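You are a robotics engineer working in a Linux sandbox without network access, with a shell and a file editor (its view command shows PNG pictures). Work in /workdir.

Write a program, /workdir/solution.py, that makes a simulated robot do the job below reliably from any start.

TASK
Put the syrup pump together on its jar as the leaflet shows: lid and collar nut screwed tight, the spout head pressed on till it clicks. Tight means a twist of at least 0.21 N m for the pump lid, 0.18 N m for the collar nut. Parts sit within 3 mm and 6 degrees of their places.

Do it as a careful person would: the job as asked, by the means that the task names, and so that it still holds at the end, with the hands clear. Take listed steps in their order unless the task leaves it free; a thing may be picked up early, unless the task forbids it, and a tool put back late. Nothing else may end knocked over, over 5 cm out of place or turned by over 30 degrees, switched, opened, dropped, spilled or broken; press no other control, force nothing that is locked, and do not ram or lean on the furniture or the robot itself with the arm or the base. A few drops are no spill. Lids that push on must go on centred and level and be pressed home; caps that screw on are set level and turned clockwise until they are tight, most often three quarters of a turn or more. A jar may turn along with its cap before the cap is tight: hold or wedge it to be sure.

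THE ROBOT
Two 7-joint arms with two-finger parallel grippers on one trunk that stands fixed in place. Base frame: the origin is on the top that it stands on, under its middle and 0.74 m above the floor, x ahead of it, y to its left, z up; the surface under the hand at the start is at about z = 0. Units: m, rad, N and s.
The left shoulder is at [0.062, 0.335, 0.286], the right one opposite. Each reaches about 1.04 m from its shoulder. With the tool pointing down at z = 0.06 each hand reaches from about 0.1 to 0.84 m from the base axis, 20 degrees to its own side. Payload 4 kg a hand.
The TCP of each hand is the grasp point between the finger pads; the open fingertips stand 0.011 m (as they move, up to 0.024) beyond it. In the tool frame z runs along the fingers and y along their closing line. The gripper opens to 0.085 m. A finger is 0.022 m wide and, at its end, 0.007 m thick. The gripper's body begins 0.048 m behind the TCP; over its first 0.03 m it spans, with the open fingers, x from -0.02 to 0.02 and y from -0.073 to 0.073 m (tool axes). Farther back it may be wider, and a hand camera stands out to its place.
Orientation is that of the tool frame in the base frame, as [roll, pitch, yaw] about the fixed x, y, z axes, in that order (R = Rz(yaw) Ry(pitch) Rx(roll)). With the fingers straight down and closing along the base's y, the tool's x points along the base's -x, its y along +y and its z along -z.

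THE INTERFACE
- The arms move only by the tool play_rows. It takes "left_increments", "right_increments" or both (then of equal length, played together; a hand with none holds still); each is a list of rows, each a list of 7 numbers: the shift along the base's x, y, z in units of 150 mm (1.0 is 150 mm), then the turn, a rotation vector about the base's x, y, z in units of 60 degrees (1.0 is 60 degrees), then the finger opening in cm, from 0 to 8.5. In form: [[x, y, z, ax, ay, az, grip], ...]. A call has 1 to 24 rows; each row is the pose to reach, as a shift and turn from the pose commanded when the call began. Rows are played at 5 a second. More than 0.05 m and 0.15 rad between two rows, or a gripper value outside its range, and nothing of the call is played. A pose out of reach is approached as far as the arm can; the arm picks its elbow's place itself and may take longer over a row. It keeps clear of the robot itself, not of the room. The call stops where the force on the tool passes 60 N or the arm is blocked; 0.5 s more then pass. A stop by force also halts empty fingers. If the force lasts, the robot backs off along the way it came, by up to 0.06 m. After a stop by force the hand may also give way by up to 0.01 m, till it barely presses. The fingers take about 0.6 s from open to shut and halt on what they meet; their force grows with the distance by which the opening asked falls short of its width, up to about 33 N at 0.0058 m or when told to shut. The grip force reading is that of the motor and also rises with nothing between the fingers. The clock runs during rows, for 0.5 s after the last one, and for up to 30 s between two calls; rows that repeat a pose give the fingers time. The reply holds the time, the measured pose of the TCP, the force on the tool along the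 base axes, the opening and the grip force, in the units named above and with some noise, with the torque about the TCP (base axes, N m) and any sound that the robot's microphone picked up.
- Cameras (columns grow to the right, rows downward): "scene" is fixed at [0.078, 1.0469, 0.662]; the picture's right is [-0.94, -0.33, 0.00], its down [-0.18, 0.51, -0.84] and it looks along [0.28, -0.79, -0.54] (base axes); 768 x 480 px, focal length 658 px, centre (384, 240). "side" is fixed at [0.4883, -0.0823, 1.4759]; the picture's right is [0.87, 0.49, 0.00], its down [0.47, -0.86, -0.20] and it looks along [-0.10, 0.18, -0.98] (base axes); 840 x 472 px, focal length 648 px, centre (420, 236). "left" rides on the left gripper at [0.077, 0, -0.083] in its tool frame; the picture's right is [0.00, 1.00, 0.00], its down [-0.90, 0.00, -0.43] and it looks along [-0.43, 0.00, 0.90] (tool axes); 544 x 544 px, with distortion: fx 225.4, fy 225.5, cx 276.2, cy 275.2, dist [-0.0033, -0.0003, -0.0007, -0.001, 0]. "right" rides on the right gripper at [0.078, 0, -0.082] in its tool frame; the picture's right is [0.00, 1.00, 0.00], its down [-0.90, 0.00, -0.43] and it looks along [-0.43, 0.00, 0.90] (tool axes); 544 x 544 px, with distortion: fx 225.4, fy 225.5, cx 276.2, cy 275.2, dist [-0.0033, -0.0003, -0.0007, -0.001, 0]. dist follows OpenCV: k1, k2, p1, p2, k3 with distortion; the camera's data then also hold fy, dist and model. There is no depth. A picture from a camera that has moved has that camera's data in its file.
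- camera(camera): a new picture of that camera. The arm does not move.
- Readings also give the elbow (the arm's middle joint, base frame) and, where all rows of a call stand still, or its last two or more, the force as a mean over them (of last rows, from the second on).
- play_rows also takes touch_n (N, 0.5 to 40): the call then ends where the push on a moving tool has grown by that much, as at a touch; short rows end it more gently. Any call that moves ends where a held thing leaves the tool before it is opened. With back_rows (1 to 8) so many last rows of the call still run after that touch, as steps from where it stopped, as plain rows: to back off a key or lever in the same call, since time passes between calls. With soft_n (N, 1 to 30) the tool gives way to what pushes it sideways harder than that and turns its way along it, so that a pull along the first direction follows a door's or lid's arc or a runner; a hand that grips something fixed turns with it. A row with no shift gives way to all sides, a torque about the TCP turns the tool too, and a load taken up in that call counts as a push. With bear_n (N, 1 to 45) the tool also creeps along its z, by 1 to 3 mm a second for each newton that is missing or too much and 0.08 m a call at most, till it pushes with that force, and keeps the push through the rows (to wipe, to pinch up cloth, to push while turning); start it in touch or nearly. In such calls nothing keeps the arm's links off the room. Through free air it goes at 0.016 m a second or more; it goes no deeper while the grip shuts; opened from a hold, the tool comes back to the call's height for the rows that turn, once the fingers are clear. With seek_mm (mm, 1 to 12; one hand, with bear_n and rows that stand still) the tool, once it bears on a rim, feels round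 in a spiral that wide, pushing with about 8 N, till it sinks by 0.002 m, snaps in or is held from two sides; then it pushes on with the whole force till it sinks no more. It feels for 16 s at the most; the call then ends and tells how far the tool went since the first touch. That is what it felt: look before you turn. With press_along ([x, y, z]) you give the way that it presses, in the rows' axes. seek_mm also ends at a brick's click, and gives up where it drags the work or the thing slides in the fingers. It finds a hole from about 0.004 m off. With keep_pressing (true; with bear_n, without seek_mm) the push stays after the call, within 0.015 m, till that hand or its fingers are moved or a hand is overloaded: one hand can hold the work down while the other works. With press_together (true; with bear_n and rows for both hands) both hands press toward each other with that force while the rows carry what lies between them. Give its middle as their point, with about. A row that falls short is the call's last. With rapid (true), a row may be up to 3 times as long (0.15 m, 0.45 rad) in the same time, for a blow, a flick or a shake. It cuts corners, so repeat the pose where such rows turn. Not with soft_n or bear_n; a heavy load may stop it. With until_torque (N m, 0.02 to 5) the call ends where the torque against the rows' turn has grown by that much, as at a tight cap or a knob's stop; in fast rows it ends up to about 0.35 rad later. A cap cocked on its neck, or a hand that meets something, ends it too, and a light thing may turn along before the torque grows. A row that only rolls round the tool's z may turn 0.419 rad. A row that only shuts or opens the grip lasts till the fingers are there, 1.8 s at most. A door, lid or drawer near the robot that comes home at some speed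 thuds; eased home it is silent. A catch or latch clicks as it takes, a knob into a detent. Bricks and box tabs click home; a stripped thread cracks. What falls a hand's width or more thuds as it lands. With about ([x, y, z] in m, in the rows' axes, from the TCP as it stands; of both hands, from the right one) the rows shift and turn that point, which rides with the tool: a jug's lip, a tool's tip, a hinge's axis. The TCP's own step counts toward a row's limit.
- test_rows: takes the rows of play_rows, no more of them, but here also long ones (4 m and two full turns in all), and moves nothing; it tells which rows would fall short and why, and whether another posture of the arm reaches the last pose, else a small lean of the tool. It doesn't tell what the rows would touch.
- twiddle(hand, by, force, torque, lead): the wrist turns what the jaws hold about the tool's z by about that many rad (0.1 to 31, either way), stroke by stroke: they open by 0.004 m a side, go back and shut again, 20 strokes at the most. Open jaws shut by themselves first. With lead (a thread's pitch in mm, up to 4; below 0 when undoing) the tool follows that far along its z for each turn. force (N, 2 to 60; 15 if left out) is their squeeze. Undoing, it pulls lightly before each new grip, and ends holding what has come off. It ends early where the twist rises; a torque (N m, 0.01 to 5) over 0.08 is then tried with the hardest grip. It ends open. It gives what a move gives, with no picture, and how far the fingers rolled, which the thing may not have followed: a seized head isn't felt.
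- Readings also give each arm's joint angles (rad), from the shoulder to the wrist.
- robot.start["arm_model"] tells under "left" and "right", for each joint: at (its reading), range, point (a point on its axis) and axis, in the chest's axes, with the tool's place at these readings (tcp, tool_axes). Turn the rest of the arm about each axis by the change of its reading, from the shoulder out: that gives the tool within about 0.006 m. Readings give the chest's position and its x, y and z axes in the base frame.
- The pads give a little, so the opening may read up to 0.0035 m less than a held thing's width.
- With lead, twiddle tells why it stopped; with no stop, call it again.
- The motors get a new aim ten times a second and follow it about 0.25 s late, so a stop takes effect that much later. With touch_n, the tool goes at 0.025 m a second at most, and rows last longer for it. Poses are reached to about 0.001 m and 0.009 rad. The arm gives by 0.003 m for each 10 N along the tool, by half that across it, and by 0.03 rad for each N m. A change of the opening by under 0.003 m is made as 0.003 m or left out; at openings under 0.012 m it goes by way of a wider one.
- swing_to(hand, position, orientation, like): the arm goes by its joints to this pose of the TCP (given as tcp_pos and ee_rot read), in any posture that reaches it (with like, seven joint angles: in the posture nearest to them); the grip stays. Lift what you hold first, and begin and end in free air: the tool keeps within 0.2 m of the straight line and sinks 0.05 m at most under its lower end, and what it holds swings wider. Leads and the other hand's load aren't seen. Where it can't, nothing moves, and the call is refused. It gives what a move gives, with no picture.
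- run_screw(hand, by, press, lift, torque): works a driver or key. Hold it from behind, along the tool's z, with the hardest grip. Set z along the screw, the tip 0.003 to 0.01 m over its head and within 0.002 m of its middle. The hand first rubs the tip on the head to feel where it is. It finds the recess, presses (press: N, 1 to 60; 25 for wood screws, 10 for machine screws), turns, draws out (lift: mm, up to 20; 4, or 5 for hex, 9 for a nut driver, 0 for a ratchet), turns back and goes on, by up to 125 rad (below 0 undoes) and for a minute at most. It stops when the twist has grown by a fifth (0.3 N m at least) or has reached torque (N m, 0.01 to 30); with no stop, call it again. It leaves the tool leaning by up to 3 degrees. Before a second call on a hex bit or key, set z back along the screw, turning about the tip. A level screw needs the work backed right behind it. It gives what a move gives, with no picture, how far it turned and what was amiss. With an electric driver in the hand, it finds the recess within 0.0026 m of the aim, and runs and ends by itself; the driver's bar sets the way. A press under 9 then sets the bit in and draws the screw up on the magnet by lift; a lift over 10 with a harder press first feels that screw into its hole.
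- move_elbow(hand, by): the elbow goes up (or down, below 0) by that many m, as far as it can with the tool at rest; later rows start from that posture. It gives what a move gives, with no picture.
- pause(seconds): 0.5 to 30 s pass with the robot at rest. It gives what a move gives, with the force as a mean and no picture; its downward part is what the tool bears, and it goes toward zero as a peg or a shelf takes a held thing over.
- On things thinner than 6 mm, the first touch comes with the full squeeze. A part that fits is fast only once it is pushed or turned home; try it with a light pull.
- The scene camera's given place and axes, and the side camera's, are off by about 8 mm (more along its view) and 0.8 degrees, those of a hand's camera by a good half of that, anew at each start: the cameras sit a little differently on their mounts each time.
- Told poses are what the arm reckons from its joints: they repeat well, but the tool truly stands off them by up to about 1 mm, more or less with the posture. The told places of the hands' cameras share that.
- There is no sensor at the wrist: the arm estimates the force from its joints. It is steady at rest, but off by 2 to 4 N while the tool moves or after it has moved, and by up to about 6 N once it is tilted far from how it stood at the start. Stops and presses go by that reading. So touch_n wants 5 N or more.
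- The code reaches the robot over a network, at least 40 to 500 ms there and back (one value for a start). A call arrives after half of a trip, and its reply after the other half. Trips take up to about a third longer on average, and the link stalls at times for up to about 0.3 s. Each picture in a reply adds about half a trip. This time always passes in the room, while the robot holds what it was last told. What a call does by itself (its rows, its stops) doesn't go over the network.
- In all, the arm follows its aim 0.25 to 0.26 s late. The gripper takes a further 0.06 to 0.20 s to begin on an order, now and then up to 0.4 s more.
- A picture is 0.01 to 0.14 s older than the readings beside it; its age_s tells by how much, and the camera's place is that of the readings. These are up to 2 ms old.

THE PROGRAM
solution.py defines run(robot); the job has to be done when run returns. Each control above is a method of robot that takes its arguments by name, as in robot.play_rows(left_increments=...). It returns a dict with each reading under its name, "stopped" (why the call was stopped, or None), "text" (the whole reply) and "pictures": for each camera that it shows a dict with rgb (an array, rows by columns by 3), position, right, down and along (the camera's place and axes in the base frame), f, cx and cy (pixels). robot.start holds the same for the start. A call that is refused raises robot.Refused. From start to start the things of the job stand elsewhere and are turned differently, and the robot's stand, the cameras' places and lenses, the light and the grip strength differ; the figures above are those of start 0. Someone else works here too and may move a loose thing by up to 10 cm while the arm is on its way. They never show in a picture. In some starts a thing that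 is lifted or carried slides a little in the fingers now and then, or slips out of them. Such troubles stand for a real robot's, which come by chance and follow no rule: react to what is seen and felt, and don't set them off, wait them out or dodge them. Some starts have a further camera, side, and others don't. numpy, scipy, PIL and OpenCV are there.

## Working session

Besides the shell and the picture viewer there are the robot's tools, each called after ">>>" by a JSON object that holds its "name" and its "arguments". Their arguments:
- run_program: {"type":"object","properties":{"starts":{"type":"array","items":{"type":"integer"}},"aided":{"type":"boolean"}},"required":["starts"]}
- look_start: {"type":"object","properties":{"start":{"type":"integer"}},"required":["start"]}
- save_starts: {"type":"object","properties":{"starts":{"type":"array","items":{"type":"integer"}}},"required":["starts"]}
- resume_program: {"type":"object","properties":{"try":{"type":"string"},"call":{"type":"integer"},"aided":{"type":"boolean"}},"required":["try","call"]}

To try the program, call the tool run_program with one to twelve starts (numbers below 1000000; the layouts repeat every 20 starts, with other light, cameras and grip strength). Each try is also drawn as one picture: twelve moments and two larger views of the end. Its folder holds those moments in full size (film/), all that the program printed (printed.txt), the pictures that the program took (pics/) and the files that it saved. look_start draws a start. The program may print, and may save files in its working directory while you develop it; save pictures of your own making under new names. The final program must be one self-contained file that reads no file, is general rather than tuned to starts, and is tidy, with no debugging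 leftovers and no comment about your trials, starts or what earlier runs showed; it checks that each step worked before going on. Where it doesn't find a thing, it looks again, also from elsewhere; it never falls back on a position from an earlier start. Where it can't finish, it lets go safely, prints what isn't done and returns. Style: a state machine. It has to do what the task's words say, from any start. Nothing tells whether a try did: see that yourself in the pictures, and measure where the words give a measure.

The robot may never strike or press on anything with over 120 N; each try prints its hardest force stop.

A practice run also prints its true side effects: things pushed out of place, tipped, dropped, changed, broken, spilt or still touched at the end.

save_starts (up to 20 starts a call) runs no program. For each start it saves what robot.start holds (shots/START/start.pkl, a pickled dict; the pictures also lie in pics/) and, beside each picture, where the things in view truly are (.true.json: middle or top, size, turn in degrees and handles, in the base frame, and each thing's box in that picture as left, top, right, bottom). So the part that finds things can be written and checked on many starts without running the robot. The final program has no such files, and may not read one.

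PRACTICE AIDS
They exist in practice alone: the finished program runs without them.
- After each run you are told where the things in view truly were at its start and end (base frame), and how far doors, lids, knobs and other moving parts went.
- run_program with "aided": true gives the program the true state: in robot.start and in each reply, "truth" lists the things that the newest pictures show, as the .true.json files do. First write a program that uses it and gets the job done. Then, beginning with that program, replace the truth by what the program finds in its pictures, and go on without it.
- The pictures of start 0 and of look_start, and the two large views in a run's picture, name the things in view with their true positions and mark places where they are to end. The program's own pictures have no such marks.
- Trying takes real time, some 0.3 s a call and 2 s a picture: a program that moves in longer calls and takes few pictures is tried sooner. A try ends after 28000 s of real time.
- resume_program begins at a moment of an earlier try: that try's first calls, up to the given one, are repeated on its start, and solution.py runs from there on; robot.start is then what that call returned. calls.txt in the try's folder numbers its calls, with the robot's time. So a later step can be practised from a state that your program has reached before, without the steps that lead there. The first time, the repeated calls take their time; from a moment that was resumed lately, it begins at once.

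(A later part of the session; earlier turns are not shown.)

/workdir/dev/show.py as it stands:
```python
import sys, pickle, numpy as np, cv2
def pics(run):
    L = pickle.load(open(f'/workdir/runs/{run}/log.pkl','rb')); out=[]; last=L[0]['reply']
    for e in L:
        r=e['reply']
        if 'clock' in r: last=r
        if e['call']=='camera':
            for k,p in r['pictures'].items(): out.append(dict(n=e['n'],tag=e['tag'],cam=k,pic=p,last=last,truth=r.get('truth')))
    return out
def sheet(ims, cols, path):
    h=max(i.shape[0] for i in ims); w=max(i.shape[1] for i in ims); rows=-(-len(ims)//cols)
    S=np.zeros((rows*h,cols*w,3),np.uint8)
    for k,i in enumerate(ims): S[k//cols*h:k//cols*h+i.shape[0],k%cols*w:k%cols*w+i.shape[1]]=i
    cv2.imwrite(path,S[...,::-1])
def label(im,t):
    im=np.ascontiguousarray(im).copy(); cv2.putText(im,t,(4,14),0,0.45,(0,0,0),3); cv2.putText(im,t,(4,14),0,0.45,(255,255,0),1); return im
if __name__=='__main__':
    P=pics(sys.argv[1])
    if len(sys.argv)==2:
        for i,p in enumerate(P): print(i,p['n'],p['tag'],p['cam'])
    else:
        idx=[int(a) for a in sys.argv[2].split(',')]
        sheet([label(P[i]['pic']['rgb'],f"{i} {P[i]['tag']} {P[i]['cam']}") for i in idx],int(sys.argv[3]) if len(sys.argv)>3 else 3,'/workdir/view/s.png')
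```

```bash
cd /workdir && cat src/30_arm.py src/40_planner.py
```

```text
# ----------------------------------------------------------------------------
# The arms: kinematics, body and the calls that move them
# ----------------------------------------------------------------------------

FULL_OPENING = 0.085
ROW_STEP, ROW_TURN, ROWS_PER_CALL = 0.046, 0.14, 24
JOINT_MARGIN = 0.06


def tip_depth(opening):
    """How far the fingertips stand beyond the TCP; the fingers swing on an arc."""
    return np.sqrt(0.0571 ** 2 - (opening / 2 - 0.0051) ** 2) - 0.0327


def hand_spheres(opening):
    """Rows of x, y, z and radius, in the tool frame, that cover the gripper and its cameras."""
    tip, half = tip_depth(opening), opening / 2
    paired = [(0.007, half + 0.004, tip - 0.004, 0.004), (-0.007, half + 0.004, tip - 0.004, 0.004),
              (0.0, half + 0.004, tip - 0.004, 0.004), (0.004, half + 0.007, tip - 0.015, 0.008),
              (-0.004, half + 0.007, tip - 0.015, 0.008), (0.0, half + 0.008, tip - 0.030, 0.012),
              (0.0, half + 0.010, tip - 0.047, 0.017), (0.0, half + 0.022, tip - 0.060, 0.018),
              (0.0, 0.054, -0.085, 0.021), (0.0, 0.020, -0.073, 0.025), (0.060, 0.026, -0.168, 0.028)]
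    central = [(0.0, 0.0, -0.100, 0.042), (0.0, 0.0, -0.140, 0.046), (0.085, 0.0, -0.093, 0.028),
               (0.055, 0.0, -0.112, 0.022)]
    return np.array(paired + [(x, -y, z, r) for x, y, z, r in paired] + central)


class Arm:
    """One arm: its model, its last readings and the pose that it was last told."""

    # Spheres along the links: from joint, to joint, share of the way, radius.
    LINKS = np.array([(1, 3, 0.4, 0.055), (1, 3, 0.6, 0.055), (1, 3, 0.8, 0.06), (1, 3, 1.0, 0.07),
                      (3, 5, 0.25, 0.055), (3, 5, 0.5, 0.05), (3, 5, 0.75, 0.05), (3, 5, 1.0, 0.06),
                      (5, 6, 0.4, 0.052), (5, 6, 0.75, 0.048)])

    def __init__(self, name, start):
        model = start["arm_model"][name]
        chest = pose_of(start["chest position"], np.transpose(start["chest axes"]))
        self.name = name
        self.rest = np.array(model["at"])
        self.low, self.high = np.transpose(model["range"])
        self.points = transform(chest, model["point"])
        self.axes = unit(np.array(model["axis"]) @ chest[:3, :3].T)
        self.cross = np.cross(self.axes[:, None], -np.eye(3))
        self.tool = chest @ pose_of(model["tcp"], Rotation.from_matrix(np.transpose(model["tool_axes"])).as_matrix())
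        self.base = self.points[0] * (1, 1, 0)
        self.read(start)
        self.aim, self.aim_readings, self.order = self.pose, 1, FULL_OPENING
        self.load = np.zeros((0, 4))

    def read(self, reply):
        axes = Rotation.from_euler("xyz", reply[self.name + "_ee_rot"]).as_matrix()
        self.pose = pose_of(reply[self.name + "_tcp_pos"], axes)
        self.joints = np.array(reply[self.name + "_joint angles"])
        self.opening = reply[self.name + "_gripper_width"]
        self.force = np.array(reply.get(self.name + "_mean force", reply[self.name + "_ft_force"]))
        self.torque = np.array(reply[self.name + "_ft_torque"])

    def forward(self, joints):
        """For rows of joint angles: the tool poses, and each joint's point and axis."""
        count = len(joints)
        rotation, origin = np.tile(np.eye(3), (count, 1, 1)), np.zeros((count, 3))
        points, axes = np.empty((count, 7, 3)), np.empty((count, 7, 3))
        for i, cross in enumerate(self.cross):
            points[:, i], axes[:, i] = rotation @ self.points[i] + origin, rotation @ self.axes[i]
            angle = (joints[:, i] - self.rest[i])[:, None, None]
            rotation = rotation @ (np.eye(3) + np.sin(angle) * cross + (1 - np.cos(angle)) * (cross @ cross))
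            origin = points[:, i] - rotation @ self.points[i]
        poses = np.tile(np.eye(4), (count, 1, 1))
        poses[:, :3, :3], poses[:, :3, 3] = rotation @ self.tool[:3, :3], rotation @ self.tool[:3, 3] + origin
        return poses, points, axes

    def solve(self, joints, goals, rounds=8):
        """Go to the goals by the least joint motion, as the arm does; gives joints and whether they got there."""
        for _ in range(rounds):
            poses, points, axes = self.forward(joints)
            error = np.hstack(gap(poses, goals))
            jacobian = np.concatenate([np.cross(axes, poses[:, None, :3, 3] - points), axes], axis=2)
            normal = np.swapaxes(jacobian, 1, 2) @ jacobian + 2e-5 * np.eye(6)
            step = (jacobian @ np.linalg.solve(normal, error[..., None]))[..., 0]
            joints = joints + step / np.maximum(1, np.abs(step).max(axis=1, keepdims=True) / 0.3)
        return joints, (np.abs(error).max(axis=1) < 0.003) & (self.slack(joints) > JOINT_MARGIN)

    def slack(self, joints):
        """How far each posture is from a joint's end or from a stretched elbow."""
        return np.minimum(np.minimum(joints - self.low, self.high - joints).min(axis=-1), joints[..., 3] - 0.2)

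    def postures(self, goals, swivels=(0.0,)):
        """Elbow-up postures for each goal, by swivel and wrist flip: (goals, kinds, 7), and which are good."""
        straight, points, axes = (item[0] for item in self.forward(np.zeros((1, 7))))
        sense = np.sign(axes[:, 2])
        upper, fore, hand = np.diff([points[1, 2], points[3, 2], points[5, 2], straight[2, 3]])
        shape = (len(goals), 2 * len(swivels))
        goals = np.repeat(goals, shape[1], axis=0)
        swivel = np.tile(np.repeat(swivels, 2), shape[0])
        flip = np.tile([1, -1], len(goals) // 2)

        wrist = goals[:, :3, 3] - hand * goals[:, :3, 2] - self.base - UP * points[1, 2]
        bend = np.arccos(np.clip((length(wrist) ** 2 - upper ** 2 - fore ** 2) / (2 * upper * fore), -0.9, 0.99))
        radius = length(wrist[:, :2])
        aside = np.arcsin(np.clip(fore * np.sin(bend) * np.sin(swivel) / radius, -0.95, 0.95))
        joints = np.zeros((len(goals), 7))
        joints[:, 0] = sense[0] * wrap(np.arctan2(wrist[:, 1], wrist[:, 0]) - aside)
        joints[:, 1] = (np.arctan2(radius * np.cos(aside), wrist[:, 2])
                        - np.arctan2(fore * np.sin(bend) * np.cos(swivel), upper + fore * np.cos(bend)))
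        joints[:, 2], joints[:, 3] = sense[2] * swivel, bend

        poses, _, axes = self.forward(joints)
        basis = np.stack([np.cross(axes[:, 5], poses[:, :3, 2]), axes[:, 5], poses[:, :3, 2]], axis=2)
        rest = np.swapaxes(basis, 1, 2) @ goals[:, :3, :3] @ np.swapaxes(poses[:, :3, :3], 1, 2) @ basis
        joints[:, 4] = sense[4] * np.arctan2(flip * rest[:, 1, 2], flip * rest[:, 0, 2])
        joints[:, 5] = flip * np.arccos(np.clip(rest[:, 2, 2], -1, 1))
        joints[:, 6] = sense[6] * np.arctan2(flip * rest[:, 2, 1], -flip * rest[:, 2, 0])
        joints, good = self.solve(joints, goals)
        return joints.reshape(*shape, 7), good.reshape(shape)

    def link_spheres(self, points):
        first, second = self.LINKS[:, 0].astype(int), self.LINKS[:, 1].astype(int)
        return points[:, first] + self.LINKS[:, 2:3] * (points[:, second] - points[:, first]), self.LINKS[:, 3]

    def outline(self):
        """Centres and radii of a few spheres that cover the whole arm as it stands."""
        poses, points, _ = self.forward(self.joints[None])
        centres, radii = self.link_spheres(points)
        hand = np.array([(0, 0.03, -0.015, 0.036), (0, -0.03, -0.015, 0.036), (0, 0.04, -0.07, 0.045),
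                         (0, -0.04, -0.07, 0.045), (0, 0, -0.13, 0.05), (0.08, 0, -0.095, 0.034),
                         (0.055, 0, -0.168, 0.05), *self.load])
        return (np.vstack([points[0, 1], 0.8 * points[0, 1] + 0.2 * points[0, 3], centres[0],
                           transform(poses[0], hand[:, :3])]), np.r_[0.072, 0.058, radii, hand[:, 3]])


class Rig:
    """The robot's controls, in terms of poses."""

    def __init__(self, robot):
        self.robot = robot
        self.arms = [Arm(name, robot.start) for name in ("left", "right")]

    def other(self, arm):
        return self.arms[arm is self.arms[0]]

    def call(self, control, **arguments):
        try:
            reply = getattr(self.robot, control)(**arguments)
        except self.robot.Refused as refusal:
            raise Setback(f"{control} was refused: {refusal}") from refusal
        if "left_tcp_pos" in reply:
            for arm in self.arms:
                arm.read(reply)
        return reply

    def special(self, control, arm, **arguments):
        """Use a control that steers the hand by itself."""
        reply = self.call(control, hand=arm.name, **arguments)
        arm.aim, arm.aim_readings = arm.pose, 0
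        return reply

    def play(self, paths, **options):
        """Play rows of poses, given by arm; tells whether all were played, and gives the last reply."""
        count = max(len(path) for path in paths.values())
        for first in range(0, count, ROWS_PER_CALL):
            index = np.arange(first, min(first + ROWS_PER_CALL, count))
            chunks = {arm: np.asarray(path)[np.minimum(index, len(path) - 1)] for arm, path in paths.items()}
            rows = {}
            for arm, chunk in chunks.items():
                offset, rotation = gap(arm.aim, chunk)
                rows[arm.name + "_increments"] = np.column_stack(
                    [offset / 0.15, rotation / (60 * DEGREE), np.full(len(chunk), 100 * arm.order)]).tolist()
            reply = self.call("play_rows", **rows, **options)
            whole = not reply["stopped"] and "out of reach" not in reply["text"]
            for arm, chunk in chunks.items():
                self.track_aim(arm, chunk[-1], whole and "bear_n" not in options and "soft_n" not in options)
            if not whole:
                break
        return whole, reply

    @staticmethod
    def track_aim(arm, told, as_told):
        """Rows count from the commanded pose: keep it, and learn it anew from the readings after a stop."""
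        if not as_told:
            arm.aim, arm.aim_readings = arm.pose, 0
            return
        offset, rotation = gap(told, arm.pose)
        arm.aim = told
        if length(arm.force) < 7 and length(gap(told, arm.pose)[0]) < 0.02:
            arm.aim_readings += 1
            arm.aim = moved(told, offset / arm.aim_readings, rotation / arm.aim_readings)

    def glide(self, arm, *goals, step=ROW_STEP, settle=0, **options):
        """Move in straight lines through the goals."""
        path, start = [], arm.aim
        for goal in goals:
            offset, rotation = gap(start, goal)
            path.extend(between(start, goal, 1 + int(max(length(offset) / step, length(rotation) / ROW_TURN))))
            start = goal
        return self.play({arm: path + [start] * settle}, **options)

    def set_fingers(self, arm, opening):
        arm.order = float(np.clip(opening, 0, FULL_OPENING))
        self.play({arm: [arm.aim] * 2})

    def picture(self, arm):
        return self.call("camera", camera=arm.name)["pictures"][arm.name]


# ----------------------------------------------------------------------------
# Planning: postures and ways that keep clear of everything known
# ----------------------------------------------------------------------------

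SWIVELS = (0.0, 0.6, -0.6, 1.1, -1.1)
TRAVEL_MARGIN = 0.025


def as_rows(start, path):
    """Thin a finely sampled path out to rows that are as long as the robot allows."""
    offset, rotation = gap(np.concatenate([start[None], path[:-1]]), path)
    effort = np.cumsum(np.maximum(length(offset) / ROW_STEP, length(rotation) / ROW_TURN))
    count = int(effort[-1]) + 1
    rows = []
    for mark in np.arange(1, count + 1) * effort[-1] / count:
        i = min(np.searchsorted(effort, mark), len(path) - 1)
        before, spent = (path[i - 1], effort[i - 1]) if i else (start, 0.0)
        share = (mark - spent) / max(effort[i] - spent, 1e-9)
        rows.append(moved(before, share * offset[i], share * rotation[i]))
    return rows


class Planner:
    """Chooses postures and ways, and has the rig follow them."""

    def __init__(self, rig, world):
        self.rig, self.world = rig, world

    def hand_clearance(self, poses, opening, skip=(), load=()):
        """Least distance of the hand from the things in the room, for each tool pose."""
        spheres = np.vstack([hand_spheres(opening), np.reshape(load, (-1, 4))])
        centres = spheres[:, :3] @ np.swapaxes(poses[:, :3, :3], 1, 2) + poses[:, None, :3, 3]
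        return (self.world.distance(centres, skip) - spheres[:, 3]).min(axis=1)

    def arm_clearance(self, arm, joints, alone=False):
        """Least distance of the links from the room, and of links and hand from the robot, for each posture."""
        poses, points, _ = arm.forward(joints)
        centres, radii = arm.link_spheres(points)
        room = (self.world.distance(centres, skip=[arm.name]) - radii).min(axis=1)
        spheres = np.vstack([hand_spheres(0.06)[[4, 7, 10, 15, 18, 21, 22, 23, 24]], arm.load])
        hand = spheres[:, :3] @ np.swapaxes(poses[:, :3, :3], 1, 2) + poses[:, None, :3, 3]
        centres, radii = np.concatenate([centres, hand], axis=1), np.r_[radii, spheres[:, 3]]
        own = length(centres[:, 7:, None] - centres[:, None, :2]) - radii[7:, None] - radii[:2]
        room = np.minimum(room, own.min(axis=(1, 2)))
        if alone:
            return room
        others, other_radii = self.rig.other(arm).outline()
        apart = length(centres[:, :, None] - others) - radii[:, None] - other_radii
        return np.minimum(room, apart.min(axis=(1, 2)))

    def strain(self, arm, joints, alone=False):
        """How awkward each posture is; infinite where it would touch something."""
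        room = self.arm_clearance(arm, joints, alone)
        elbow = arm.forward(joints)[1][:, 3, 2]
        cost = (2 * np.maximum(0, 0.45 - arm.slack(joints)) + 15 * np.maximum(0, 0.06 - room)
                + 3 * np.maximum(0, 0.35 - np.abs(joints[:, 5])) + 0.3 * (joints[:, 5] < 0)
                + 2 * np.maximum(0, 0.55 - elbow) + 0.1 * np.abs(joints[:, 2]))
        return np.where(room > 0.012, cost, np.inf)

    def ease(self, arm, *stations):
        """For stacks of poses passed in turn: the strain of the best posture for each, with the other arm away."""
        joints, good = arm.postures(stations[0], SWIVELS[:3])
        kinds = good.shape[1]
        cost = np.full(good.size, np.inf)
        index = np.flatnonzero(good)
        joints, worst = joints.reshape(-1, 7)[index], np.zeros(len(index))
        for station in stations:
            if len(index):
                joints, good = arm.solve(joints, station[index // kinds], 5)
                worst = np.maximum(worst, np.where(good, self.strain(arm, joints, alone=True), np.inf))
        cost[index] = worst
        return cost.reshape(-1, kinds).min(axis=1)

    def follow(self, arm, joints, paths):
        """Predict the postures along equally long paths: (paths, poses, 7), and which paths can be followed."""
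        track, good = [], np.ones(len(paths), bool)
        for i in range(paths.shape[1]):
            before = joints
            joints, reached = arm.solve(joints, paths[:, i], 3)
            good &= (reached | (arm.slack(joints) > arm.slack(before) - 0.002) & (i < 8))
            good &= np.abs(joints - before).max(axis=1) < 0.6
            track.append(joints)
        return np.stack(track, axis=1), good

    def way(self, arm, goal, then=(), skip=()):
        """Rows that lead to the goal and leave the arm able to go on to further poses, or None."""
        for start in self.ways(arm, goal, then, skip, by_joints=False):
            return as_rows(arm.aim, start[0])
        return None

    def ways(self, arm, goal, then, skip, by_joints):
        """Clear ways up, across and down to the goal, the best first: (poses, posture over the goal)."""
        ends, good = arm.postures(goal[None], SWIVELS)
        ends = np.vstack([ends[good], *[item for item, ok in zip(*arm.solve(arm.joints[None], goal[None], 15)) if ok]])
        if not len(ends):
            return
        opening = max(arm.opening, arm.order)
        ends_room = self.hand_clearance(np.array([arm.aim, goal]), opening, skip, arm.load)
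        for height in (0.0, 0.10, 0.15, 0.20, 0.25, 0.30, 0.36, 0.42, 0.50):
            if 0 < height < min(arm.aim[2, 3], goal[2, 3]):
                continue
            first, last = (shift(z=max(0, height - pose[2, 3])) @ pose for pose in (arm.aim, goal))
            begin = arm.solve(arm.joints[None], first[None])[0]
            over = arm.solve(ends, np.tile(last, (len(ends), 1, 1)))[0]
            across = begin + np.linspace(0, 1, 31)[1:, None] * (over - begin)[:, None]
            onward = [between(a, b, 3) for a, b in zip([goal, *then], then)]
            paths = np.array([np.concatenate([between(arm.aim, first, 5), arm.forward(joints)[0][:-1], last[None],
                                              between(last, goal, 5), *onward]) for joints in across])
            room = self.hand_clearance(paths[:, :40].reshape(-1, 4, 4), opening, skip, arm.load).reshape(-1, 40)
            travelled = [length(paths[:, :40, :3, 3] - pose[:3, 3]) for pose in (arm.aim, goal)]
            needed = np.minimum(TRAVEL_MARGIN, np.minimum(*[min(end, 0.01) - 0.002 + 0.1 * np.maximum(0, far - 0.08)
                                                           for end, far in zip(ends_room, travelled)]))
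            clear = (room >= needed).all(axis=1)
            if not clear.any():
                continue
            paths, across, over = paths[clear], across[clear], over[clear]
            if by_joints:
                track, good = self.follow(arm, over, paths[:, 35:])
                track = np.concatenate([across, track], axis=1)
            else:
                track, good = self.follow(arm, np.tile(arm.joints, (len(paths), 1)), paths)
            least = self.arm_clearance(arm, track.reshape(-1, 7)).reshape(len(paths), -1).min(axis=1)
            good &= least > min(0.012, self.arm_clearance(arm, arm.joints[None])[0] - 0.002)
            cost = self.strain(arm, track[:, -1]) + 0.1 * np.abs(np.diff(track, axis=1)).max(axis=2).sum(axis=1)
            for i in np.argsort(cost):
                if good[i] and np.isfinite(cost[i]):
                    yield paths[i, :40], over[i]

    def raise_elbow(self, arm):
        """Least-motion moves let the elbow drift sideways; bring it back up where that is clear."""
        joints, good = arm.postures(arm.pose[None])
        if not good.any():
            return
        best = min(joints[good], key=lambda item: np.abs(item - arm.joints)[4:].max())
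        rise = np.diff(arm.forward(np.array([arm.joints, best]))[1][:, 3, 2])[0]
        on_the_way = arm.joints + np.linspace(0.2, 1, 5)[:, None] * (best - arm.joints)
        if rise > 0.03 and np.abs(best - arm.joints).max() < 1.8 and self.arm_clearance(arm, on_the_way).min() > 0.03:
            self.rig.special("move_elbow", arm, by=float(rise - 0.004))

    def travel(self, arm, goal, then=(), skip=()):
        """Take the hand to the goal through free air."""
        rows = self.way(arm, goal, then, skip)
        if rows is None:
            self.raise_elbow(arm)
            rows = self.way(arm, goal, then, skip)
        if rows is not None:
            whole, reply = self.rig.play({arm: rows})
        else:
            path, over = next(self.ways(arm, goal, then, skip, by_joints=True), (None, None))
            if path is None:
                raise Setback(f"no clear way for the {arm.name} hand")
            self.rig.glide(arm, path[4])
            self.rig.special("swing_to", arm, position=path[34, :3, 3].tolist(), like=over.tolist(),
                             orientation=Rotation.from_matrix(path[34, :3, :3]).as_euler("xyz").tolist())
            whole, reply = self.rig.glide(arm, goal)
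        if not whole:
            raise Setback(f"the {arm.name} hand did not arrive ({reply['stopped'] or 'out of reach'})")
```

```bash
cd /workdir && cat src/50_vision.py src/60_finding.py dev/vis.py dev/t_survey.py
```

```text
# ----------------------------------------------------------------------------
# Vision: pictures of the hand cameras, and fitting the shapes' edges to them
# ----------------------------------------------------------------------------

SAMPLE_PIXELS = 2.5

# Each colour as ranges of blue against red, of green and of lightness, all counted from the wood of the top.
COLOURS = {"grey": [(0.1, 0.8), (-0.23, 0.14), (-9, 9)], "white": [(0.1, 0.8), (-0.23, 0.14), (-0.35, 9)],
           "black": [(-0.2, 0.8), (-0.23, 0.14), (-9, -0.3)], "blue": [(0.65, 9), (-0.4, 0.1), (-9, 9)],
           "green": [(0.2, 1.2), (0.17, 9), (-9, 9)], "yellow": [(-9, -0.1), (0.08, 9), (-9, 9)],
           "red": [(-9, -0.1), (-9, -0.17), (-9, 9)], "brown": [(-0.6, 0.35), (-0.4, 0.02), (-9, -0.55)]}

# Straight edges on one side of the open gripper, in the tool frame (mm); they show where the camera sits.
GRIPPER_EDGES = np.array([
    [(-11.15, 42.83, 4.72), (-11.11, 42.78, -24.91)], [(6.44, 41.85, 8.24), (-4.94, 42.76, 10.28)],
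    [(10.73, 47.81, 7.09), (10.69, 42.67, 6.99)], [(7.03, 56.0, -8.29), (7.12, 56.0, -21.68)],
    [(16.9, 29.47, -50.05), (16.95, 20.81, -60.17)], [(17.2, 37.85, -58.52), (17.28, 28.26, -69.77)],
    [(9.99, 14.89, -49.3), (10.13, 8.21, -49.37)], [(9.98, 6.66, -49.63), (10.05, 0.97, -51.19)],
    [(12.64, 73.04, -44.02), (12.74, 71.23, -57.38)], [(-12.07, 61.77, -44.81), (-12.01, 59.25, -63.78)],
    [(6.89, 66.18, -33.71), (6.99, 61.11, -31.96)]])


def gripper_hulls(opening):
    """Convex bodies, in the tool frame, that cover the gripper as its own camera sees it."""
    half, tip = 500 * opening, 1000 * tip_depth(opening)
    pad = [(11, y, z) for y in (half, half + 7) for z in (tip - 3, tip - 38)] + [(7, half, tip), (7, half + 7, tip)]
    finger = [(7, y, z) for y in (half + 3, half + 14) for z in (tip - 6, tip - 50)]
    links = [(17, half + 1, tip - 43), (17, half + 9, tip - 39), (13, half + 27, tip - 45), (13, half + 32, tip - 50),
             (13, 72, -90), (17, 6.5, -77), (-17, 6.5, -77)]
    palm = [(10, 0, -49), (10, 17, -49), (18, 22, -60), (30, 30, -85), (30, 0, -85)]
    return [np.vstack([body, np.multiply(body, (-1, 1, 1))]) * (1, side, 1) / 1000
            for body in (pad, finger, links, palm) for side in (1, -1)]


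def camera_pose(picture):
    axes = np.column_stack([picture[axis] for axis in ("right", "down", "along")])
    return pose_of(picture["position"], Rotation.from_matrix(axes).as_matrix())


class View:
    """A picture with its camera's pose and lens, and a mask of where the robot is not in the way."""

    def __init__(self, picture, pose):
        self.pose, self.eye = pose, pose[:3, 3]
        self.focal = np.array([picture["f"], picture.get("fy", picture["f"])])
        self.centre = np.array([picture["cx"], picture["cy"]])
        self.distortion = picture.get("dist", [0] * 5)
        self.rgb = np.asarray(picture["rgb"], np.float32)
        self.tones = cv2.GaussianBlur(self.rgb, (0, 0), 0.6)
        self.free = np.pad(np.ones(np.subtract(self.rgb.shape[:2], 6), np.uint8), 3)
        self.wood, self.maps = np.zeros(3), {}

    def shades(self):
        """For each pixel how blue against red, how green and how light it is."""
        return np.log(self.tones + 8) @ np.array([(-1, -0.5, 1 / 3), (0, 1, 1 / 3), (1, -0.5, 1 / 3)], np.float32)

    def tint(self, colour):
        """For each pixel how far it has that colour, from 0 to 1."""
        if colour not in self.maps:
            low, high = np.transpose(COLOURS[colour])
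            shades = self.shades() - self.wood
            self.maps[colour] = np.clip(np.minimum(shades - low, high - shades) / (0.18, 0.1, 0.35), 0, 1).prod(axis=2).astype(np.float32)
        return self.maps[colour]

    def grain(self, blur):
        """For each pixel the way that edges run there, as a vector of twice their angle; it is short where they are faint."""
        if blur not in self.maps:
            across, down = (cv2.Scharr(self.tones, cv2.CV_32F, *order, scale=1 / 32) for order in ((1, 0), (0, 1)))
            tensor = np.stack([across ** 2 - down ** 2, 2 * across * down, across ** 2 + down ** 2], axis=2).sum(axis=3)
            tensor = cv2.GaussianBlur(tensor, (0, 0), blur)
            self.maps[blur] = tensor[..., :2] / (tensor[..., 2:] + 80 / blur)
        return self.maps[blur]

    def block(self, mask, hulls):
        """Clear the mask where the convex bodies show."""
        for hull in hulls:
            if np.any((hull - self.eye) @ self.pose[:3, 2] > 0.01):
                corners = cv2.convexHull(np.clip(self.project(hull), -2e4, 2e4).round().astype(np.int32))
                cv2.fillConvexPoly(mask, corners, 0)
                cv2.polylines(mask, [corners], True, 0, 2)
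        return mask

    def project(self, points):
        local = (points - self.eye) @ self.pose[:3, :3]
        x, y = np.moveaxis(local[..., :2] / np.maximum(local[..., 2:], 0.003), -1, 0)
        k1, k2, p1, p2, k3 = self.distortion
        r2 = x * x + y * y
        near = r2 < 5
        swell = 1 + near * (r2 * (k1 + r2 * (k2 + r2 * k3)) + 2 * p1 * y + 2 * p2 * x)
        return np.stack([x * swell + near * p2 * r2, y * swell + near * p1 * r2], axis=-1) * self.focal + self.centre

    def edges(self, shapes, pose, screens=()):
        """The shapes' edge points in sight: in the room, in the picture, and their normals in the picture."""
        eye = transform(inverse(pose), self.eye)
        spacing = SAMPLE_PIXELS * length(eye - shapes[0].skin.mean(axis=0)) / self.focal[0]
        points, tangents = joined([shape.edges(eye, spacing) for shape in shapes])
        for shape in shapes:
            seen = ~shape.hides(points, eye)
            points, tangents = points[seen], tangents[seen]
        points, tangents = transform(pose, points), tangents @ pose[:3, :3].T
        pixels = self.project(points)
        along = unit(self.project(points + 1e-4 * tangents) - pixels)
        seen = self.sees(points, screens)
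        return points[seen], pixels[seen], along[seen, ::-1] * (1, -1)

    def sees(self, points, screens=()):
        """Which points are in the picture and hidden neither by the robot nor by the screens: (thing, pose) pairs."""
        seen = (look_up(self.free, self.project(points)) > 0) & ((points - self.eye) @ self.pose[:3, 2] > 0.01)
        for thing, pose in screens:
            into = inverse(pose)
            seen &= ~thing.shapes[0].hides(transform(into, points), transform(into, self.eye))
        return seen

    def nearest_edges(self, pixels, normals, reach):
        """How far along each normal the picture has its likeliest edge, and how much that edge counts."""
        offsets = np.arange(-2 * reach - 2, 2 * reach + 3) / 2
        across = np.array([-1, 0, 1])[:, None, None] * normals[:, ::-1] * (1, -1)
        spots = ((pixels + across)[:, :, None] + offsets[:, None] * normals[:, None]).astype(np.float32)
        strips = cv2.remap(self.tones, spots.reshape(-1, len(offsets), 2), None, cv2.INTER_CUBIC).reshape(3, len(pixels), -1, 3)
        profile = strips.mean(axis=0)
        slope = length(profile[:, 2:] - profile[:, :-2])
        askew = length(strips[2] - strips[0])[:, 2:-2] / 2
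        before, here, after = slope[:, :-2], slope[:, 1:-1], slope[:, 2:]
        worth = (here >= before) * (here > after) * here ** 2 / (here ** 2 + (2 * askew) ** 2 + 10 ** 2)
        best = np.arange(len(pixels)), np.argmax(worth * np.sqrt(here) * np.exp(-(offsets[2:-2] / reach) ** 2), axis=1)
        peak = (after - before)[best] / np.maximum(2 * here - before - after, 1e-6)[best] / 4
        return offsets[2:-2][best[1]] + np.clip(peak, -0.25, 0.25), worth[best]

    def sensitivity(self, points, normals):
        """Pixels that edge points move along their normals for each metre along the base axes."""
        return np.sum((self.project(points + 1e-5 * np.eye(3)[:, None]) - self.project(points)) * normals, axis=2).T / 1e-5


def look_up(image, pixels):
    columns, rows = np.moveaxis(np.clip(np.rint(pixels), 0, np.subtract(image.shape[1::-1], 1)).astype(int), -1, 0)
    return image[rows, columns]


def freedom(shifts=(), turns=()):
    """The ways in which a fit may change a pose, each as long as it is likely: rows of shift and rotation vector."""
    return np.array([[*item, 0, 0, 0] for item in shifts] + [[0, 0, 0, *item] for item in turns])


def fit(shapes, pose, views, ways, pivot=None, screens=(), reaches=(4, 3, 2, 2)):
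    """Move the shapes till their edges lie on the pictures'; gives the pose and the share of edges that match."""
    pivot = transform(pose, shapes[0].skin.mean(axis=0)) if pivot is None else pivot
    amounts, now, match = np.zeros(len(ways)), pose, 0.0
    for reach in reaches:
        pieces = []
        for view in views:
            points, pixels, normals = view.edges(shapes, now, screens)
            if len(points):
                pull = view.sensitivity(points, normals)
                pieces.append((np.hstack([pull, np.cross(points - pivot, pull)]) @ ways.T, *view.nearest_edges(pixels, normals, reach)))
        if not pieces:
            return pose, 0.0
        slopes, offsets, worth = joined(pieces)
        step = np.zeros(len(ways))
        for tolerance in reach * np.array([0.6, 0.4, 0.3, 0.25, 0.25]):
            weights = worth / (1 + ((offsets - slopes @ step) / tolerance) ** 2) ** 2
            step = np.linalg.solve((slopes.T * weights) @ slopes + np.eye(len(ways)), slopes.T @ (weights * offsets) - amounts)
        amounts += step
        offset, rotation = np.split(amounts @ ways, 2)
        now = pose_of(pivot + offset) @ turn(*rotation) @ pose_of(-pivot) @ pose
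        match = np.mean(worth * np.exp(-((offsets - slopes @ step) / 0.8) ** 2))
    return now, match


def find_mount(pictures, told):
    """Where the camera truly sits on the tool, from pictures of the open gripper; and how well they match."""
    views = [View(picture, told) for picture in pictures]
    shapes = [Lines(np.vstack([GRIPPER_EDGES, GRIPPER_EDGES * (1, -1, 1)]))]
    ways, pivot = freedom(0.005 * np.eye(3), 0.008 * np.eye(3)), told[:3, 3]
    guesses = [fit(shapes, pose_of(0.007 * np.subtract(offset, 1)), views[:2], ways, pivot, reaches=(20, 14, 9, 5, 3))
               for offset in np.ndindex(3, 3, 3)]
    pose, match = fit(shapes, max(guesses, key=lambda item: item[1])[0], views, ways, pivot, reaches=(3, 2, 2))
    return inverse(pose) @ told, match


# ----------------------------------------------------------------------------
# Finding things: where their colour shows in all views, which pose explains the edges there
# ----------------------------------------------------------------------------

CELL = 0.003
TOP_GRID = np.stack(np.meshgrid(np.arange(-0.12, 1.0, CELL), np.arange(-0.6, 0.75, CELL), [0.0], indexing="ij"), -1)[:, :, 0]
LEVEL = np.eye(3)[:2]


def wood_shade(views):
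    """The usual shade of the top in these views."""
    samples = []
    for view in views:
        pixels = view.project(TOP_GRID[50:250:6, 80:340:6].reshape(-1, 3))
        samples.append(look_up(view.shades(), pixels[look_up(view.free, pixels) > 0]))
    samples = np.vstack(samples)
    return np.median(samples[samples[:, 0] < np.percentile(samples[:, 0], 30) + 0.12], axis=0)


def likeness(thing, pose, views, screens=(), step=0.0, count=0):
    """How well edges and colour bear the thing out, at the best of the shifts on a level grid; gives that pose too."""
    offsets = (np.array(list(np.ndindex(2 * count + 1, 2 * count + 1))) - count) * step @ LEVEL
    centre, total, weight = transform(pose, thing.centre), np.zeros(len(offsets)), 10
    for view in views:
        points, pixels, normals = view.edges(thing.shapes, pose, screens)
        skin = transform(pose, thing.skin)
        skin = view.project(skin[view.sees(skin, screens)])
        if len(points) < 6 or not len(skin):
            continue
        moves = (view.project(centre + offsets) - view.project(centre))[:, None]
        blur = 2.0 ** np.clip(np.rint(np.log2(0.4 * step * view.focal[0] / length(centre - view.eye) + 0.5)), -0.5, 3)
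        twice = np.column_stack([normals[:, 0] ** 2 - normals[:, 1] ** 2, 2 * normals[:, 0] * normals[:, 1]])
        sparse = slice(None, None, 1 + len(points) // 150)
        edges = np.sum(look_up(view.grain(blur), pixels[sparse] + moves) * twice[sparse], axis=2).mean(axis=1)
        rim = view.project(transform(pose, np.vstack(thing.hulls))) - skin.mean(axis=0)
        rim = cv2.convexHull(rim.astype(np.float32))[:, 0]
        rim = np.vstack([rim + share * (np.roll(rim, 1, axis=0) - rim) for share in (0, 0.33, 0.67)])
        halo = skin.mean(axis=0) + 1.1 * rim + 2 * unit(rim)
        tint = view.tint(thing.colour)
        contrast = look_up(tint, skin + moves).mean(axis=1) - 0.5 * look_up(tint, halo + moves).mean(axis=1)
        total += len(points) * (edges + contrast) / 2
        weight += len(points)
    return total.max() / weight, pose_of(offsets[np.argmax(total)]) @ pose


def likely_spots(thing, views, others, ground):
    """The places, best first, where a patch of the thing's colour and size shows from all sides."""
    level = TOP_GRID + UP * (ground + {JAR: 0.11, LEAFLET: 0.06}.get(thing, min(thing.height / 2, 0.014)))[..., None]
    shown, seen = np.zeros(ground.shape), np.zeros(ground.shape)
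    for view in views:
        pixels = view.project(level).astype(np.float32)
        open_ = view.block(view.free.copy(), [transform(pose, hull) for other, pose in others.items()
                                              if other is not RACK for hull in other.hulls])
        weight = np.where(ground > 0.05, look_up(view.free, pixels), look_up(open_, pixels)) / length(level - view.eye) ** 2
        shown += weight * cv2.remap(view.tint(thing.colour), pixels, None, cv2.INTER_LINEAR)
        seen += weight
    share = shown / (seen + 2)
    near, wide = (ndimage.uniform_filter(share, 1 + 2 * int(factor * thing.size / CELL)) for factor in (0.7, 2.2))
    merit = near - 0.8 * wide
    while merit.max() > 0.04:
        peak = np.unravel_index(np.argmax(merit), merit.shape)
        labels = ndimage.label((merit > 0.5 * merit[peak]) & (length(TOP_GRID - TOP_GRID[peak]) < 5 * thing.size))[0]
        patch = labels == labels[peak]
        yield TOP_GRID[patch].mean(axis=0) + UP * ground[peak]
        merit[ndimage.distance_transform_edt(~patch) * CELL < 0.7 * thing.size] = 0


def resting_ways(pose, sway=0.005):
    """How a resting thing may lie off a guess: a flat foot stays flat."""
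    flat = abs(pose[2, 2]) > 0.999
    return freedom([*sway * LEVEL, UP * (0.0003 if flat else 0.003)], [*LEVEL * (0.001 if flat else 0.08), UP * 0.15])


def examine(thing, spot, views, screens):
    """The best pose for the thing near a spot, and its likeness."""
    middle = spot + UP * min(thing.height / 2, 0.1)
    views = sorted((view for view in views if view.sees(middle[None], screens)[0]), key=lambda view: length(view.eye - middle))
    step, trials = max(0.0015, thing.size / 5), []
    for rest in thing.rests:
        spread = np.sqrt(np.mean(length(transform(rest, thing.skin - thing.centre)[:, :2]) ** 2))
        count = 1 if thing.round and abs(rest[2, 2]) > 0.999 else int(np.clip(np.pi * spread / step, 8, 40))
        sweep = [likeness(thing, thing.resting(turn(z=2 * np.pi * i / count) @ rest, spot), views[:3], (), step, 6)
                 for i in range(count)]
        trials += sorted(sweep, key=lambda item: -item[0])[:3]
    trials.sort(key=lambda item: -item[0])
    reach = int(np.clip(thing.size / 0.008, 3, 10))
    poses = [fit(thing.shapes, pose, views[:5], resting_ways(pose, 3 * step), None, screens, (reach, reach, 3, 2, 2))[0]
             for score, pose in trials[:5] if score > 0.7 * trials[0][0]]
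    return max((likeness(thing, pose, views[:5], screens) for pose in poses), key=lambda item: item[0], default=(0, None))
"""Offline helpers: exec the sources, load logged pictures, draw overlays."""
import glob, pickle, sys, os, time
for _f in sorted(glob.glob('/workdir/src/*.py')): exec(compile(open(_f).read(), _f, 'exec'))
exec(open('/workdir/dev/common.py').read())
sys.path.insert(0, '/workdir/dev')
from show import pics, sheet, label
np.set_printoptions(precision=2, suppress=True, linewidth=170)
RUNS = sorted(os.path.basename(d) for d in glob.glob('/workdir/runs/009_*') + glob.glob('/workdir/runs/010_*'))
def tool_of(p):
    l, c = p['last'], p['cam']
    return pose_of(l[c + '_tcp_pos'], Rotation.from_euler('xyz', l[c + '_ee_rot']).as_matrix())
def crop(view, centre, half, size=400, marks=(), text=''):
    k = size / (2 * half); c = np.array(centre, float)
    M = np.array([[k, 0, size / 2 - k * c[0]], [0, k, size / 2 - k * c[1]]])
    im = cv2.warpAffine(view.rgb.astype(np.uint8), M, (size, size), flags=cv2.INTER_CUBIC)
    for px, col in marks:
        for q in px: cv2.circle(im, tuple(np.rint((np.clip(k * (q - c) + size / 2, -999, 9999)) * 16).astype(int).tolist()), 14, col, -1, cv2.LINE_AA, 4)
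    return label(im, text)
def overlay(view, shapes, pose, size=400, text='', pad=1.25, screens=()):
    P, px, n = view.edges(shapes, pose, screens)
    h = view.project(transform(pose, np.vstack([x for s in shapes for x in s.hulls]))); lo, hi = np.clip(h.min(0), 0, 544), np.clip(h.max(0), 0, 544)
    return crop(view, (lo + hi) / 2, max(8, pad * (hi - lo).max() / 2), size, [(px, (0, 255, 255))], text)
MOUNT = pickle.load(open('/workdir/dev/mount.pkl', 'rb')); _TOLD = {}
def load(run):
    P = pics(run); st = pickle.load(open(f'/workdir/runs/{run}/log.pkl', 'rb'))[0]['reply']
    for c in ('left', 'right'):
        _TOLD[run, c] = inverse(tool_of(dict(last=st, cam=c))) @ camera_pose(st['pictures'][c])
        if (run, c) not in MOUNT:
            MOUNT[run, c] = find_mount([st['pictures'][c]] + [p['pic'] for p in P if p['cam'] == c and p['last'][c + '_gripper_width'] > 0.084][:4], _TOLD[run, c])[0]
            pickle.dump(MOUNT, open('/workdir/dev/mount.pkl', 'wb'))
    for i, p in enumerate(P):
        p['run'], p['i'] = run, i; p['tool'] = camera_pose(p['pic']) @ inverse(_TOLD[run, p['cam']]); p['w'] = p['last'][p['cam'] + '_gripper_width']
        p['T'] = {t['name']: t for t in p['truth'] or []}
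    return P
def view_of(p):
    v = View(p['pic'], p['tool'] @ MOUNT[p['run'], p['cam']]); v.tool = p['tool']
    v.block(v.free, [transform(p['tool'], h) for h in gripper_hulls(p['w'])]); return v
def true_pose(p, name):
    T = truth_pose(p['T'][name])
    if name == 'pump barrel' and T[2, 2] < 0: T = T @ shift(z=0.139) @ turn(x=np.pi)
    return T
_WOOD = {}
def full_view(p, P):
    v = view_of(p); k = p['run'], p['cam']
    if k not in _WOOD: _WOOD[k] = wood_shade([view_of(q) for q in P if q['cam'] == p['cam'] and (q['tag'].startswith('survey') or q['tag'] == '')])
    v.wood = _WOOD[k]; return v
def error(thing, T, U):
    d = (transform(T, thing.centre) - transform(U, thing.centre)) * 1000
    a = np.arccos(np.clip(T[:3, 2] @ U[:3, 2], -1, 1)) / DEGREE if thing.round or thing is SPRING else length(gap(T, U)[1]) / DEGREE
    return np.r_[d, a]
exec(open('/workdir/dev/vis.py').read())
for run in RUNS[3:][int(sys.argv[1])::2]:
    P=load(run); S=[p for p in P if p['tag'].startswith('survey')]; V=[full_view(p,P) for p in S]; TT={}
    for p in S: TT.update(p['T'])
    known={}; print(run)
    for th in THINGS:
        t0=time.time(); ground=np.zeros(TOP_GRID.shape[:2])
        if RACK in known: L=np.abs(transform(inverse(known[RACK]),TOP_GRID)); ground[(L[...,0]<0.11)&(L[...,1]<0.035)]=0.008
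        sp=[s for s,_ in zip(likely_spots(th,V,known,ground),range(3))]
        if th is PLUNGER and RACK in known: sp=[transform(known[RACK],(0.025,0,0.008))]+sp[:2]
        res=[examine(th,s,V,list(known.items())) for s in sp]
        if not res: print('  ',th.name,'NO SPOT'); continue
        sc,T=max(res,key=lambda r:r[0]); known[th]=T; e=error(th,T,true_pose(dict(T=TT),th.name)) if th.name in TT else np.r_[T[:3,3]*1000,yaw_of(T)/DEGREE]
        print('  ',f'{th.name:13}',np.array([r[0] for r in res]),e.round(1),round(time.time()-t0,1),'BAD' if length(e[:3])>4 or e[3]>6 else '')
```

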